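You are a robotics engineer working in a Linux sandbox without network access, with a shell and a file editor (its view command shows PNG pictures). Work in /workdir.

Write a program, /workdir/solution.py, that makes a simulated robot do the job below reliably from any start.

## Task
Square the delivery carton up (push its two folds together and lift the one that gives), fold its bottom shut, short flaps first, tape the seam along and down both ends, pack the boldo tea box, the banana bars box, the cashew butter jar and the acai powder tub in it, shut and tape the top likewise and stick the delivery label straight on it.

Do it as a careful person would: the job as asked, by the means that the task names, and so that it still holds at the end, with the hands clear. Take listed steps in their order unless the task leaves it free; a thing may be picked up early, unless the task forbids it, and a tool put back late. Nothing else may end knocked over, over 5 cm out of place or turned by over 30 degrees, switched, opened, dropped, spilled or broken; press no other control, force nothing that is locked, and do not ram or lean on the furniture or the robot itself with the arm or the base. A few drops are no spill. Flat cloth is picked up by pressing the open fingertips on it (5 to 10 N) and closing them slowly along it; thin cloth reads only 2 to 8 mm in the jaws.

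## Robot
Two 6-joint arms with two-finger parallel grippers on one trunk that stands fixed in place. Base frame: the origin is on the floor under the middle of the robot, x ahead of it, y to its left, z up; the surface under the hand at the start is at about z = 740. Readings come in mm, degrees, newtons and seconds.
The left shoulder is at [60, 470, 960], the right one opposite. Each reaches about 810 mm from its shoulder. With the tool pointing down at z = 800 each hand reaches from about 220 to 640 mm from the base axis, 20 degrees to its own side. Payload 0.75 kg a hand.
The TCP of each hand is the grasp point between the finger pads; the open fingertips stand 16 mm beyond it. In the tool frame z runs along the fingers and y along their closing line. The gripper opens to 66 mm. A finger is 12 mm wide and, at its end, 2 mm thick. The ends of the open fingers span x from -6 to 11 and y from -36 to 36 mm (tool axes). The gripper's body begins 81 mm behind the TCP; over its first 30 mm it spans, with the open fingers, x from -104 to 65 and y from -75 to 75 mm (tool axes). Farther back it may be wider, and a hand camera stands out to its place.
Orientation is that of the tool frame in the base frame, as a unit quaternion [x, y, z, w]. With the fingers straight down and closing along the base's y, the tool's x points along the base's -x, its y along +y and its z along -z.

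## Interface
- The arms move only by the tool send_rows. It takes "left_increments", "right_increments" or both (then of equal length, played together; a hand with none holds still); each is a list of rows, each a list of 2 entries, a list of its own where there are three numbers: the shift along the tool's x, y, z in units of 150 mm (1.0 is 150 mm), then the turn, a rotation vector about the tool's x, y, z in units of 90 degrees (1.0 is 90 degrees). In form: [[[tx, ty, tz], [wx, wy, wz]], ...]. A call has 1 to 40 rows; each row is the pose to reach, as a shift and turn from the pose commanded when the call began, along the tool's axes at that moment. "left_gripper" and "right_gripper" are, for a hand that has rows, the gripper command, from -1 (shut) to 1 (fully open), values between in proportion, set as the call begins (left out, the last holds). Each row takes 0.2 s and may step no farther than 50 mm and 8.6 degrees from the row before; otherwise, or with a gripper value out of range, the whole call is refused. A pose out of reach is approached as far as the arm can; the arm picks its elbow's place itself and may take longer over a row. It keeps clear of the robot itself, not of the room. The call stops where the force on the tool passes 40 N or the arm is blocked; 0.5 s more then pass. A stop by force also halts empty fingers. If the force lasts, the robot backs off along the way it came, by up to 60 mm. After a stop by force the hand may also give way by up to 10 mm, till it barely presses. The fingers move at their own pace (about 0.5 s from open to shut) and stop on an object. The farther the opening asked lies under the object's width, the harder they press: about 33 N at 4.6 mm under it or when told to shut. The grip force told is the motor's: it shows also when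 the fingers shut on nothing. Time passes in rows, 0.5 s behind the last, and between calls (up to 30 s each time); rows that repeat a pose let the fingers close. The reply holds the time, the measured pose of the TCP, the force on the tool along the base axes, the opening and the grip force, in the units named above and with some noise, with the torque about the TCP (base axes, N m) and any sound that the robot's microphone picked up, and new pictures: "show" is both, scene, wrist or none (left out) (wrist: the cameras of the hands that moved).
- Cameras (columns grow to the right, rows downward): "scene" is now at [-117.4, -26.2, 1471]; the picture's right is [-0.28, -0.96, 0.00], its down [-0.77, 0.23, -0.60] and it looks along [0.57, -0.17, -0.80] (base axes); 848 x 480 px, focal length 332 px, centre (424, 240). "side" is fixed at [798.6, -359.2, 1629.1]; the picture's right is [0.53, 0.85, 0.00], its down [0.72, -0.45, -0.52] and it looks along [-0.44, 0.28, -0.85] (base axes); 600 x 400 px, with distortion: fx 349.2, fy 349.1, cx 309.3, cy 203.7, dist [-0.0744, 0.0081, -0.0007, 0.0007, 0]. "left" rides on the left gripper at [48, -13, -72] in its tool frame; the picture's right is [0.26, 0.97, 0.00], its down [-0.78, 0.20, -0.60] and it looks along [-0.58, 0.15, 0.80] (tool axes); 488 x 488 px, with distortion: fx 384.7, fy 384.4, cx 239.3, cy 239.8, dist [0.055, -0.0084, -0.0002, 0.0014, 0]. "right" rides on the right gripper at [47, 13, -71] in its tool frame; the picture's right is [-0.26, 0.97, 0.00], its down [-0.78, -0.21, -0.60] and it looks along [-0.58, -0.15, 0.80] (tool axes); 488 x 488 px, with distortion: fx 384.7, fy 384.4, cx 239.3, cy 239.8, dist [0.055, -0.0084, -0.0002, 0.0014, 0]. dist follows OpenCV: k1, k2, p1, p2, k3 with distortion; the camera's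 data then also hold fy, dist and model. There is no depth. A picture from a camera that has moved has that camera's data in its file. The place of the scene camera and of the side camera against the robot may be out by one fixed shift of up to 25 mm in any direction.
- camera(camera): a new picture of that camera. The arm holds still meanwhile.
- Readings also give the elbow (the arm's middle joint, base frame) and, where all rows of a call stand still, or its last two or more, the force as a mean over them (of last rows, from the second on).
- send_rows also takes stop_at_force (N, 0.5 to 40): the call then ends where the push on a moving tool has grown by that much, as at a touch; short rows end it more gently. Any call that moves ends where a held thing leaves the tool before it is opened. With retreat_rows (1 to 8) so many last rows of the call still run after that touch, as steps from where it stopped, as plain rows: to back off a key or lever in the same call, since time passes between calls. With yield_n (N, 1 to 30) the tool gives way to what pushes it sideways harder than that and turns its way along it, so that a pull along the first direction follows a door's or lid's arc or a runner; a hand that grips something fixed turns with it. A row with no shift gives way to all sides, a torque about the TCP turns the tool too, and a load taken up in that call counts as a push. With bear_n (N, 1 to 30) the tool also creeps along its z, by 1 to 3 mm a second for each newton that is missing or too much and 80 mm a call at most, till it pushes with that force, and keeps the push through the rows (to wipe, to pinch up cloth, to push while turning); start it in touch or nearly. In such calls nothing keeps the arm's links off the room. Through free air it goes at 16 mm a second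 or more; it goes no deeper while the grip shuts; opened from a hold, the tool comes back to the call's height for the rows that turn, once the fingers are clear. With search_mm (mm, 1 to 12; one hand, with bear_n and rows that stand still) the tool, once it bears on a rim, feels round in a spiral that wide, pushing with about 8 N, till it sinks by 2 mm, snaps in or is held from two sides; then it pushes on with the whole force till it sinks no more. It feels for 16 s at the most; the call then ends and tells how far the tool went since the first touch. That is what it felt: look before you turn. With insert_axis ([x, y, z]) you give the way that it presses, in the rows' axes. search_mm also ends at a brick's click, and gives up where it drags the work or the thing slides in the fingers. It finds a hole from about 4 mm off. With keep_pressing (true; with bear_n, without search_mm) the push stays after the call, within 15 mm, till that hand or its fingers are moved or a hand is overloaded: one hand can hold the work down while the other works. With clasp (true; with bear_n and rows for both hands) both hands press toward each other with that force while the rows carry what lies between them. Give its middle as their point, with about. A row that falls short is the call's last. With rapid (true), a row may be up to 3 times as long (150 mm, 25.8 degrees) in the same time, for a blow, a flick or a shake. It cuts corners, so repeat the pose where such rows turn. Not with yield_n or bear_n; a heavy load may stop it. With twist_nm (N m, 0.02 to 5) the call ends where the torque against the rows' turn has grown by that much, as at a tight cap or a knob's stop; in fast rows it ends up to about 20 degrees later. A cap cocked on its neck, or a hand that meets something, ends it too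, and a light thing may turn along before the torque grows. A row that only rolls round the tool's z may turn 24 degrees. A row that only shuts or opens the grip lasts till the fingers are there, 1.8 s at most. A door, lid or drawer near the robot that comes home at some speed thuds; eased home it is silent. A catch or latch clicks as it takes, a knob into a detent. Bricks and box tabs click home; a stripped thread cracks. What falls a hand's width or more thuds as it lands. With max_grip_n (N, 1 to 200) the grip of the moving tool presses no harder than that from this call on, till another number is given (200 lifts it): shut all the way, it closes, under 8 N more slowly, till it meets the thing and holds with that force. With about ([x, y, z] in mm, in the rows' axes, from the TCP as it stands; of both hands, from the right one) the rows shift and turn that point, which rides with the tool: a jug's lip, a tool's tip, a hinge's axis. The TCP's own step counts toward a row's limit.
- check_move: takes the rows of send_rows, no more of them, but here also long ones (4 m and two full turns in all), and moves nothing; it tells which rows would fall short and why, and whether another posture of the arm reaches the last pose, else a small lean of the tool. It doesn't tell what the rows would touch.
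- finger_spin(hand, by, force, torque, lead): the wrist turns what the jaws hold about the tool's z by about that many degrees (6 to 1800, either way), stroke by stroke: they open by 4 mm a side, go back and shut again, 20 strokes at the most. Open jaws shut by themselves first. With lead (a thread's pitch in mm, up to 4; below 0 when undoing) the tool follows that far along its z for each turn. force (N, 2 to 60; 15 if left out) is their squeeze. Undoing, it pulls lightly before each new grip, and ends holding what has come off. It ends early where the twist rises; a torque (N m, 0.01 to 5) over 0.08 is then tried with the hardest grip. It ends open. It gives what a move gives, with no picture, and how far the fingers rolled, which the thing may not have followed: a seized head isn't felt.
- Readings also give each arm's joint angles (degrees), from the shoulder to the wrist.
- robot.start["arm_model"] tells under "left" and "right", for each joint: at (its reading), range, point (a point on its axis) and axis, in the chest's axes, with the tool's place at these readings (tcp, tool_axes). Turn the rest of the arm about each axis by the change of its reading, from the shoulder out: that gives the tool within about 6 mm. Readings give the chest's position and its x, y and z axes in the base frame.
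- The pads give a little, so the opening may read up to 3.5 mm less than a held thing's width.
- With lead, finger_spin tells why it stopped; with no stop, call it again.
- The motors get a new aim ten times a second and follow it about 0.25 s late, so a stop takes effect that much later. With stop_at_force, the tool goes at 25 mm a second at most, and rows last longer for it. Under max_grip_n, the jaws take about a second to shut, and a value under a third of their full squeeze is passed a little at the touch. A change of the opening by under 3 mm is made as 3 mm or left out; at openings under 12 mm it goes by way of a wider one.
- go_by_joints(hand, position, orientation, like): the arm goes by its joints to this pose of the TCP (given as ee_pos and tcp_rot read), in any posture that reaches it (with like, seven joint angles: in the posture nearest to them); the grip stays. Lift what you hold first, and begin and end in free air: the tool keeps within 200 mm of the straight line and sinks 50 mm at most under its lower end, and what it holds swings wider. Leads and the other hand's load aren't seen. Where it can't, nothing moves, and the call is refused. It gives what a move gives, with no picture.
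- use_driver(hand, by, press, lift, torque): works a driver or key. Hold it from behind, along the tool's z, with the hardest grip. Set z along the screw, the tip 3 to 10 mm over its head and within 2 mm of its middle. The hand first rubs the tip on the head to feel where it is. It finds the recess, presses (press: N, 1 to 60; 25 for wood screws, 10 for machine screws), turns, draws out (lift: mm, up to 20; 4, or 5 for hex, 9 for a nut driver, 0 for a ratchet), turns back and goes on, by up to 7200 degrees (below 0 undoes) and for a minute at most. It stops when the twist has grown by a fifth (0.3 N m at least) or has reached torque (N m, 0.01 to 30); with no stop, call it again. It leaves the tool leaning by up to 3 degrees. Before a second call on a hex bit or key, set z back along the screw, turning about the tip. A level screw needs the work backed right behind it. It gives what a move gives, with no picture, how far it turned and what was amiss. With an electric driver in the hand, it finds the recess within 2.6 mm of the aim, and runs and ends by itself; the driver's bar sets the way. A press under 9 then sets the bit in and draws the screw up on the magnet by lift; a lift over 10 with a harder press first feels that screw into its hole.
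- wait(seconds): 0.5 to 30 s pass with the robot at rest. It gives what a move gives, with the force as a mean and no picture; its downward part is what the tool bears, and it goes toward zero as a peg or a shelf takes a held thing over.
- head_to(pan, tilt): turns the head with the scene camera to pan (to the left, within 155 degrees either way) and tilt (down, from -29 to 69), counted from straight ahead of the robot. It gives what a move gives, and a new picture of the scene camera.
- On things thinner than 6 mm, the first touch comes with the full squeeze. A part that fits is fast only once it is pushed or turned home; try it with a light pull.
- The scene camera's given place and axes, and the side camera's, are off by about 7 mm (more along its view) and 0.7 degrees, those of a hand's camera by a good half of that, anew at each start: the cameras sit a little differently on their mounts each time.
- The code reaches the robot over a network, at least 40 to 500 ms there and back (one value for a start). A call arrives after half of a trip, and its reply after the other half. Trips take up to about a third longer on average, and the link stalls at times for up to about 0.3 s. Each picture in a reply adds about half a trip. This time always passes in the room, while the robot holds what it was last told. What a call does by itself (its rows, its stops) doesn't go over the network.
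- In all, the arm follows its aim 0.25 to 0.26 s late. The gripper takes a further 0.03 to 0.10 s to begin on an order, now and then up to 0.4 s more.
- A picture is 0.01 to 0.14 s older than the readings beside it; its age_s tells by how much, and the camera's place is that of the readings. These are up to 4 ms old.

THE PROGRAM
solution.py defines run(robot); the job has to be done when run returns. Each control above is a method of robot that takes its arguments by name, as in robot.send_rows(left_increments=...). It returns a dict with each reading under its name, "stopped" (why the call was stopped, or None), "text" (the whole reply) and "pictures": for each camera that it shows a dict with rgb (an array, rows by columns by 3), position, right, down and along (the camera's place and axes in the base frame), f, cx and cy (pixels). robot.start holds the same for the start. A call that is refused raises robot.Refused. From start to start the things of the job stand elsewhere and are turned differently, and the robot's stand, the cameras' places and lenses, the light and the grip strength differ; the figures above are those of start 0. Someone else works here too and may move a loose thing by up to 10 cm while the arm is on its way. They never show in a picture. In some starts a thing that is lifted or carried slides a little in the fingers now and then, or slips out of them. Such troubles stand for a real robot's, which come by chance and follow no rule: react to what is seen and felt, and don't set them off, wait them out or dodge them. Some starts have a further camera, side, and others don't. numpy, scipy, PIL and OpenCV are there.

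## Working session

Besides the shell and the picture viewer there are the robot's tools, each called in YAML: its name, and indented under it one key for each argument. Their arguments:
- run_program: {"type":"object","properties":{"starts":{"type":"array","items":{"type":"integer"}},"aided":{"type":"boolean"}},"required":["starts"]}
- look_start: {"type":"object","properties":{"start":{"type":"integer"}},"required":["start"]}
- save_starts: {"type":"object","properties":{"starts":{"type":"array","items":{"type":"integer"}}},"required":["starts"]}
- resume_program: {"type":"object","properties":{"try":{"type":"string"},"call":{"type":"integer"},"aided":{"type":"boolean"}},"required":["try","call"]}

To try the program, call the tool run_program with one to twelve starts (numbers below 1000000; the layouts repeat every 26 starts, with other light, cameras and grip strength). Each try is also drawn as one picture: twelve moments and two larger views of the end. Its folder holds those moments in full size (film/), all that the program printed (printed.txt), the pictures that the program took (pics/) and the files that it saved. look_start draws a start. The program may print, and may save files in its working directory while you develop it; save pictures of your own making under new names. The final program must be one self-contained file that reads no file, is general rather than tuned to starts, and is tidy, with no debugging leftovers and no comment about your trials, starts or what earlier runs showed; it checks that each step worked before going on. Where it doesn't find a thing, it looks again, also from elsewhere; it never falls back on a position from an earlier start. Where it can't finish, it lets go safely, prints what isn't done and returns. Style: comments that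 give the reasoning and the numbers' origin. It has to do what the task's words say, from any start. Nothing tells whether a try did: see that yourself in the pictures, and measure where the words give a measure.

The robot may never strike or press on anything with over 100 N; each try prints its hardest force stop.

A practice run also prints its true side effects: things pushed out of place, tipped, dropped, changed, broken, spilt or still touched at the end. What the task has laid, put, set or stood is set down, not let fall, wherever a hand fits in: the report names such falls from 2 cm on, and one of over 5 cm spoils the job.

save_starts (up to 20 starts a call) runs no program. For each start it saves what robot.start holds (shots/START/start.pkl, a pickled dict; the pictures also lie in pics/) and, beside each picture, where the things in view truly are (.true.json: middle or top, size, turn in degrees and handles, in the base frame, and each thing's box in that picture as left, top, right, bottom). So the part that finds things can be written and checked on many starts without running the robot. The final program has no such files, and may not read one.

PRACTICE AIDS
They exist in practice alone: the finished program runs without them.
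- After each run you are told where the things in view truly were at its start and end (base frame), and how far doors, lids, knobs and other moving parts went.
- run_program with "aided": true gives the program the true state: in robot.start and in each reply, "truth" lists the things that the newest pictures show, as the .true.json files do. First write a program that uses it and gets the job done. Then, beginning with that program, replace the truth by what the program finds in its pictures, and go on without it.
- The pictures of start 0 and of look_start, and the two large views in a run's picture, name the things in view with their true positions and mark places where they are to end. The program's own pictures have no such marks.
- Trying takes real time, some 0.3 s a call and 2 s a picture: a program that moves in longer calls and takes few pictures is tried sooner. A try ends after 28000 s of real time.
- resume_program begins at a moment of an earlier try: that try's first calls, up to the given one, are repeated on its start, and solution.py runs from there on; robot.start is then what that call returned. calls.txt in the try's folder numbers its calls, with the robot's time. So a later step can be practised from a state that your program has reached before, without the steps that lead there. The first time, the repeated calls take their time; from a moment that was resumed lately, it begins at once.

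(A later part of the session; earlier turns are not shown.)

```bash
cd /workdir && wc -l src/*.py
```

```text
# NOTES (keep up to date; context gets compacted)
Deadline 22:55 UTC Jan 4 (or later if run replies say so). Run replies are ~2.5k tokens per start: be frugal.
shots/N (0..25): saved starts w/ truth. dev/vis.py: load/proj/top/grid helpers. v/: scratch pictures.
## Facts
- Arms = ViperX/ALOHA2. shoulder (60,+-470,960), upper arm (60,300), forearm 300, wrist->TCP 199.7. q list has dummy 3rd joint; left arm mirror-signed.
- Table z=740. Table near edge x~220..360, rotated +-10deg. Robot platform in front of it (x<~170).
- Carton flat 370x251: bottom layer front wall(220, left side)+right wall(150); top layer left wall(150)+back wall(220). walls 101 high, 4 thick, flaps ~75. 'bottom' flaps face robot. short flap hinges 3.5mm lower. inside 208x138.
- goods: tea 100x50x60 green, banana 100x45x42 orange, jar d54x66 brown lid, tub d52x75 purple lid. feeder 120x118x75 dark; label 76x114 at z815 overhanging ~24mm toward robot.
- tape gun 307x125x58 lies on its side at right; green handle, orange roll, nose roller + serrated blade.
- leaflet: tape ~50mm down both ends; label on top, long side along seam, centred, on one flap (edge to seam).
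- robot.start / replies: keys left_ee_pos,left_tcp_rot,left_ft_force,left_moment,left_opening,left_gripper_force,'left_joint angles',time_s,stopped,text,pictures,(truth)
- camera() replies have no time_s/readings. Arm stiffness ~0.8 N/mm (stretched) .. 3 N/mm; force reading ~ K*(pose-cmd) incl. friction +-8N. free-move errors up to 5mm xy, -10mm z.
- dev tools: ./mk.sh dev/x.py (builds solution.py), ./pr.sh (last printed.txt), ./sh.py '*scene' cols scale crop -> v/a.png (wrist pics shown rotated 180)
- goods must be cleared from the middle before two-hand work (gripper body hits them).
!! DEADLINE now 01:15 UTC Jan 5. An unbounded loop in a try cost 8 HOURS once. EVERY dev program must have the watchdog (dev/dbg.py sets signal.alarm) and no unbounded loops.
   244 src/10_geom.py
   204 src/20_rig.py
   286 src/25_room.py
   169 src/30_sight.py
   137 src/35_fit.py
    99 src/40_things.py
   422 src/45_ways.py
   238 src/50_bench.py
   699 src/60_job.py
  2498 total
```

```bash
cd /workdir && cat src/30_sight.py src/35_fit.py
```

```text
# --------------------------------------------------------------- calibration
# What is unknown at a start, with its likely size: for each arm the six joints'
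# zeros, and for each camera its shift and turn along its own axes.
DOUBT = {"left": vec(1, 1, 1, 2, 2, 2, 3, 3, 6, 0.5, 0.5, 0.5), "scene": vec(*[1] * 6, 15, 15, 18, 0.7, 0.7, 0.7)}
DOUBT["right"] = DOUBT["left"]
# Postures that look at the table's far middle, picked from many so that the zeros come out surest.
TOUR = {"left": [(27, 29, 66, 64, 66, 26), (27, 19, 73, 32, 87, 3), (56, 45, 61, -38, 47, 7),
                 (74, 50, 60, -83, 70, -112), (93, -25, 146, -54, 73, 28), (92, -35, 150, -106, 51, -97),
                 (3, -40, 140, -97, -64, -139), (5, 0, 148, -79, -76, 147), (74, 42, 65, 104, -61, 47),
                 (77, 43, 67, 132, -65, -125)],
        "right": [(-29, -25, 141, 59, 86, -41), (-40, -23, 146, 72, 97, -21), (35, 18, 77, 41, 46, 93),
                  (55, 47, 58, -52, 93, 10), (64, 36, 63, -59, 74, -77), (100, -17, 133, -93, 76, -80),
                  (93, -17, 156, -60, 83, 47), (-18, 10, 113, -121, -83, 133), (83, -43, 157, 72, -53, 70),
                  (60, 42, 63, 140, -67, -79)]}

# The tones of things less the table's, measured in pictures under many lights.
COLOURS = {"white": (0, -0.03, 0), "card": (-0.62, 0.55, 0.06), "green": (-0.5, -0.06, 0.4),
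           "yellow": (-0.25, 0.85, 0.2), "brown": (-1, 1.03, -0.04), "purple": (-0.48, -0.18, -0.5),
           "orange": (-0.45, 1.1, 0.2), "black": (-1.7, -0.08, -0.02), "print": (-0.63, 0.71, 0.04)}


class View:
    """A picture and its camera, whose given place is corrected by the calibration."""

    def __init__(self, name, picture, joints, openings=None):
        self.name, self.rgb, self.joints, self.openings = name, picture["rgb"], joints, openings
        axes = np.column_stack([picture[axis] for axis in ("right", "down", "along")])
        self.given = vec(*picture["position"]), Rotation.from_matrix(axes).as_matrix()
        self.eye, self.axes = self.given
        self.focal = vec(picture["f"], picture.get("fy", picture["f"]))
        self.centre = vec(picture["cx"], picture["cy"]) - 0.5  # counted from the first pixel's middle
        self.dist = vec(*picture.get("dist", np.zeros(5)))
        self.arms = np.full(self.rgb.shape[:2], np.inf, np.float32)  # how far off an arm is, where one shows
        self.white = np.zeros(3)

    def correct(self, errors):
        zero, shift, tilt = np.split(errors[self.name], (6, 9))
        self.eye, self.axes = self.given[0] + self.given[1] @ shift, self.given[1] @ turn(tilt)
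        if self.name in HANDS:
            q = self.joints[self.name]
            (p0, R0), (p, R) = forward(self.name, q), forward(self.name, q + zero)
            self.eye, self.axes = p + R @ R0.T @ (self.eye - p0), R @ R0.T @ self.axes
        return self

    def project(self, points):
        d = (points - self.eye) @ self.axes
        x, y = np.moveaxis(np.clip(d[..., :2] / np.maximum(d[..., 2:], 1), -1.6, 1.6), -1, 0)
        k1, k2, p1, p2, k3 = self.dist
        r = x * x + y * y
        s = 1 + r * (k1 + r * (k2 + r * k3)) + 2 * (p1 * y + p2 * x)
        return np.stack([x * s + p2 * r, y * s + p1 * r], -1) * self.focal + self.centre

    def rays(self, pixels):
        xy = cv2.undistortPoints(((pixels - self.centre) / self.focal)[:, None], np.eye(3), self.dist)[:, 0]
        rays = np.c_[xy, np.ones(len(xy))] @ self.axes.T
        return rays / np.linalg.norm(rays, axis=1, keepdims=True)

    def cover(self, spheres):
        """Mark what an arm hides."""
        middles, radii = spheres[:, :3], spheres[:, 3]
        depth = (middles - self.eye) @ self.axes[:, 2]
        far = np.linalg.norm(middles - self.eye, axis=1)
        for k in np.argsort(-far):
            if depth[k] > 0.45 * far[k]:
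                size = (1.15 * radii[k] + 2) * self.focal[0] * far[k] / depth[k] ** 2
                cv2.circle(self.arms, self.project(middles[k]).astype(int).tolist(), int(size + 2), far[k], -1)

    def shows(self, points, parts=()):
        """Which points are in the picture, and neither behind an arm nor behind one of the parts."""
        seen = look_up(self.arms, self.project(points)) > np.linalg.norm(points - self.eye, axis=-1) + 15
        if parts:
            middle, axes, half = stacked(parts)
            half[[part.round for part in parts], :2] *= 0.7  # the box inside a cylinder
            start = (self.eye - middle[:, None]) @ axes
            ray = (points - self.eye) @ axes + 1e-9
            half = np.maximum(half - 0.7, 0.01)[:, None] * np.sign(ray)
            enter, leave = ((-half - start) / ray).max(2), ((half - start) / ray).min(2)
            seen &= ~(enter < np.minimum(leave, 0.998)).any(0)
        return seen

    @cached_property
    def tones(self):
        """Brightness, red against blue, green against both; as logarithms, so that shade shifts only the first."""
        logs = np.log(cv2.GaussianBlur(np.float32(self.rgb), None, 1.5 if self.name in HANDS else 0.7) + 16)
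        return cv2.transform(logs, np.float32([[1 / 3] * 3, [1, 0, -1], [-0.5, 1, -0.5]]))

    @cached_property
    def contrast(self):
        """The picture in shades that put an edge where it truly is, colour counting for more than shadow."""
        blurred = cv2.GaussianBlur(np.float32(self.rgb), None, 1.5 if self.name in HANDS else 0.6)
        return cv2.transform(blurred, np.float32([[0.25] * 3, [1, 0, -1], [-0.7, 1.4, -0.7]]))

    @cached_property
    def grain(self):
        """The cosine and sine of twice the angle of the edges' normal; faint or tangled edges count little."""
        gx, gy = (cv2.Sobel(self.contrast, -1, *order) / 8 for order in ((1, 0), (0, 1)))
        xx, yy, xy = (gx * gx).sum(2), (gy * gy).sum(2), (gx * gy).sum(2)
        field = np.dstack([xx - yy, 2 * xy]) / (xx + yy + 40)[..., None]
        return cv2.GaussianBlur(field, None, 3.0 if self.name in HANDS else 1.0)

    def likeness(self, points, colour):
        """From 0 to 1, how like a colour the picture is at points. Bright light pales the strong colours."""
        colour = vec(*COLOURS[colour])
        off = (look_up(self.tones, self.project(points)) - self.white - colour) / (vec(0.3, 0.1, 0.06) + abs(colour) / 4)
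        return np.exp(-0.5 * (off * off).sum(-1))


def look_up(image, pixels):
    """An image's values at pixels; 0 outside it."""
    u, v = np.moveaxis(np.rint(pixels).astype(int), -1, 0)
    inside = (u > 2) & (v > 2) & (u < image.shape[1] - 3) & (v < image.shape[0] - 3)
    values = image[v * inside, u * inside]
    values[~inside] = 0
    return values


def skew_of(a, b, base):
    """By what angle two rays, from cameras a base apart, miss each other."""
    u, v = np.cross(base, a), np.cross(base, b)
    return np.degrees((u * b).sum(-1) / np.sqrt((u * u).sum(-1) + (v * v).sum(-1) + 1e-9))


def calibrate(views):
    """The errors (as in DOUBT) at which the rays to like spots in the pictures meet, and how many do by view."""
    sift, spots, looks = cv2.SIFT_create(2500, contrastThreshold=0.015), [], []
    for view in views:
        keys, look = sift.detectAndCompute(cv2.cvtColor(view.rgb, cv2.COLOR_RGB2GRAY), None)
        spots.append(view.rays(np.array([key.pt for key in keys]) - 0.25) @ view.axes)  # SIFT's own shift
        looks.append(np.sqrt(look / (look.sum(1, keepdims=True) + 1e-9)))

    def errors_of(x):
        return {name: part * DOUBT[name] for name, part in zip(DOUBT, x.reshape(3, -1))}

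    def pairs_within(limit):
        for (i, a), (j, b) in itertools.combinations(enumerate(views), 2):
            u, v, base = spots[i] @ a.axes.T, spots[j] @ b.axes.T, unit(b.eye - a.eye)
            # Rays that meet lie in one plane with the base and draw together ahead.
            may = (np.abs(np.cross(base, u) @ v.T) < sin(limit)) & ((u @ base)[:, None] - v @ base > -sin(limit))
            like = np.where(may, looks[i] @ looks[j].T, 0)
            rows, best = np.arange(len(u)), like.argmax(1)
            first, mutual = like[rows, best], like.argmax(0)[best] == rows
            like[rows, best] = 0
            good = mutual & (1 - first < 0.55 * (1 - np.maximum(like.max(1), 0.85)))
            good &= np.linalg.norm(spots[i] - spots[j][best], axis=1) > 0.02  # the fingers ride along
            if good.sum() >= 8:
                keep = rows[good][np.argsort(-first[good])[:120]]
                yield i, j, spots[i][keep], spots[j][best[keep]]

    def skews(x):
        placed = [view.correct(errors_of(x)) for view in views]
        return [skew_of(u @ placed[i].axes.T, v @ placed[j].axes.T, placed[j].eye - placed[i].eye)
                for i, j, u, v in pairs]

    x = np.zeros(36)
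    for limit, scales in ((14, (3, 1.5, 0.7, 0.3, 0.15)), (1.2, (0.15, 0.06))):
        pairs = list(pairs_within(limit))
        if len(pairs) < len(views):
            raise Trouble("the cameras see too little in common")
        for scale in np.repeat(scales, 4):
            r = np.concatenate(skews(x))
            J = np.column_stack([(np.concatenate(skews(x + step)) - r) / 1e-3 for step in np.eye(36) * 1e-3])
            weights = 0.3 / scale ** 2 / (1 + (r / scale) ** 2) ** 2
            x = x - np.linalg.solve(J.T * weights @ J + np.eye(36), J.T @ (weights * r) + x)
    met = np.zeros(len(views), int)
    for (i, j, _, _), r in zip(pairs, skews(x)):
        met[[i, j]] += (np.abs(r) < 0.1).sum()
    return errors_of(x), met


# ------------------------------------------------- finding shapes in pictures
def edge_marks(parts, eye, step):
    """Marks on the edges that face an eye: each one's part, and its place and direction in that part's axes."""
    marks = []
    for index, part in enumerate(parts):
        e, half = (eye - part.middle) @ part.axes, part.half
        if part.round:
            a = np.linspace(0, 360, max(12, int(6.3 * half[0] / step)), endpoint=False)
            out = np.c_[cos(a), sin(a), 0 * a]
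            for end in (-1, 1):
                keep = out[(out @ e > half[0]) | (end * e[2] > half[2])]
                marks.append((index, keep * half[0] + end * half[2] * Z, keep @ rot_z(90)))
                side = rot_z(atan2(e[1], e[0]) + end * acos(half[0] / norm(e[:2]))) @ X * half[0]
                marks.append((index, side + np.outer(spread(half[2], step), Z), Z))
            continue
        for a, sb, sc in itertools.product(range(3), (-1, 1), (-1, 1)):
            b, c = (a + 1) % 3, (a + 2) % 3
            faces = int(sb * e[b] > half[b]) + int(sc * e[c] > half[c])
            # On a board the inner edge lies too near the outline to be told from it.
            if half[a] > 3 and (faces == 1 or faces == 2 and min(half[b], half[c]) > 3):
                along = spread(half[a], step)
                at = np.empty((len(along), 3))
                at[:, a], at[:, b], at[:, c] = along, sb * half[b], sc * half[c]
                marks.append((index, at, np.eye(3)[a]))
    return (np.concatenate([np.full(len(at), index) for index, at, _ in marks]), np.vstack([m[1] for m in marks]),
            np.vstack([np.broadcast_to(way, at.shape) for _, at, way in marks]))


def spread(half, step):
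    count = max(1, int(2 * half / step))
    return (2 * np.arange(count) + 1 - count) * half / count


def trace(parts, index, at):
    middle, axes, _ = stacked(parts)
    return middle[index] + np.einsum("nij,nj->ni", axes[index], at)


def normals(view, points, ahead):
    way = view.project(ahead) - view.project(points)
    return way[..., ::-1] * (1, -1) / (np.linalg.norm(way, axis=-1, keepdims=True) + 1e-9)


def seen_marks(view, parts, others, step):
    index, at, way = edge_marks(parts, view.eye, step)
    points = trace(parts, index, at)
    seen = view.shows(points, parts + others)
    return index[seen], at[seen], points[seen], normals(view, points, trace(parts, index, at + way))[seen]


def match(views, parts, others, step, shifts=np.zeros((1, 3))):
    """From 0 to about 0.8, how well the edges of a shape that show agree with views, at each of some shifts."""
    score, count = np.zeros(len(shifts)), 6
    for view in views:
        _, _, points, n = seen_marks(view, parts, others, step)
        wanted = np.c_[n[:, 0] ** 2 - n[:, 1] ** 2, 2 * n[:, 0] * n[:, 1]]
        score += (look_up(view.grain, view.project(points + shifts[:, None])) * wanted).sum((1, 2))
        count += len(points)
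    return score / count


def paint(view, parts, shifts=np.zeros((1, 3))):
    """How much of a shape has its colours in a view, at each of some shifts; what an arm hides counts half."""
    scores = []
    for part in parts:
        if part.colour:
            spots = np.array([(0.75 * cos(a), 0.75 * sin(a), 1) for a in range(20, 360, 45)])
            points = part.middle + (spots * part.half * (1 if part.round else (1.15, 1.15, 1))) @ part.axes.T
            points = points + shifts[:, None]
            scores.append(np.where(view.shows(points), view.likeness(points, part.colour), 0.3).mean(1))
    return np.mean(scores, 0) if scores else np.full(len(shifts), 0.3)


def snap(view, pixels, n, reach):
    """How far along each normal the best edge within reach (pixels) lies, and how plain it is."""
    t = np.linspace(-1.3, 1.3, 41)
    at = np.float32(pixels[:, None] + (n * reach[:, None])[:, None] * t[:, None])
    slope = np.linalg.norm(np.gradient(cv2.remap(view.contrast, at, None, cv2.INTER_CUBIC), axis=1), axis=2)
    slope = slope / (reach * (t[1] - t[0]))[:, None]
    peaks = np.pad((slope[:, 1:-1] >= slope[:, :-2]) & (slope[:, 1:-1] > slope[:, 2:]), ((0, 0), (1, 1)))
    plain = peaks * slope / (slope + 6)
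    best = (plain * np.exp(-1.2 * t * t)).argmax(1)
    return t[best] * reach, plain[np.arange(len(best)), best]


def fit(shape, state, doubt, views, others, step, reaches=(9, 6, 4)):
    """The state, within its doubt, at which a shape's edges lie on those in the views."""
    steps = np.diag(doubt)[np.flatnonzero(doubt)]
    x = np.zeros(len(steps))
    for reach in reaches:
        parts = shape(state + x @ steps)
        nudged = [shape(state + x @ steps + 0.01 * one) for one in steps]
        rows = []
        for view in views:
            index, at, points, n = seen_marks(view, parts, others, step)
            if len(points):
                pixels, mm = view.project(points), (points - view.eye) @ view.axes[:, 2] / view.focal[0]
                off, plain = snap(view, pixels, n, reach / mm)
                slopes = [((view.project(trace(moved, index, at)) - pixels) * n).sum(1) * mm * 100 for moved in nudged]
                rows.append(np.column_stack([off * mm, plain, *slopes]))
        if not rows:
            break
        rows = np.vstack(rows)
        off, plain, J, dx = rows[:, 0], rows[:, 1], rows[:, 2:], np.zeros(len(x))
        for scale in (reach, reach / 2, reach / 3, reach / 3):
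            weights = plain / (1 + ((off - J @ dx) / scale) ** 2) ** 2 / 6
            dx = np.linalg.solve(J.T * weights @ J + np.eye(len(x)), J.T @ (weights * off) - x)
        x = x + dx
    return state + x @ steps


def sweep(shape, state, view, others, step, cells, yaws):
    """The few likeliest of the states with these places (x, y) and yaws, best first."""
    tried = []
    for yaw in yaws:
        parts = shape(np.r_[0, 0, state[2], yaw, state[4:]])
        colour = paint(view, parts, cells @ np.eye(2, 3))
        left = np.argsort(-colour)[:300 if np.ptp(colour) else None]
        for _ in range(6):  # what shows of the edges is much the same within 150 mm
            if len(left) and colour[left[0]] > 0.5 * colour.max():
                home = cells[left[0]]
                near = np.abs(cells[left] - home).max(1) < 150 + 50 * (len(left) > 300)
                group, left = left[near], left[~near]
                there = placed(parts, (np.r_[home, 0], np.eye(3)))
                score = 0.5 * colour[group] + match([view], there, others, step, (cells[group] - home) @ np.eye(2, 3))
                tried.append((score.max(), np.r_[cells[group[score.argmax()]], state[2], yaw, state[4:]]))
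    best = []
    for _, state in sorted(tried, key=lambda one: -one[0]):
        if len(best) < 4 and all(np.abs(state - other).max() > 20 for other in best):
            best.append(state)
    return best


def cells_round(middle, half, step):
    return np.stack(np.meshgrid(*(m + spread(h, step) for m, h in zip(middle, np.broadcast_to(half, 2)))), -1).reshape(-1, 2)
```

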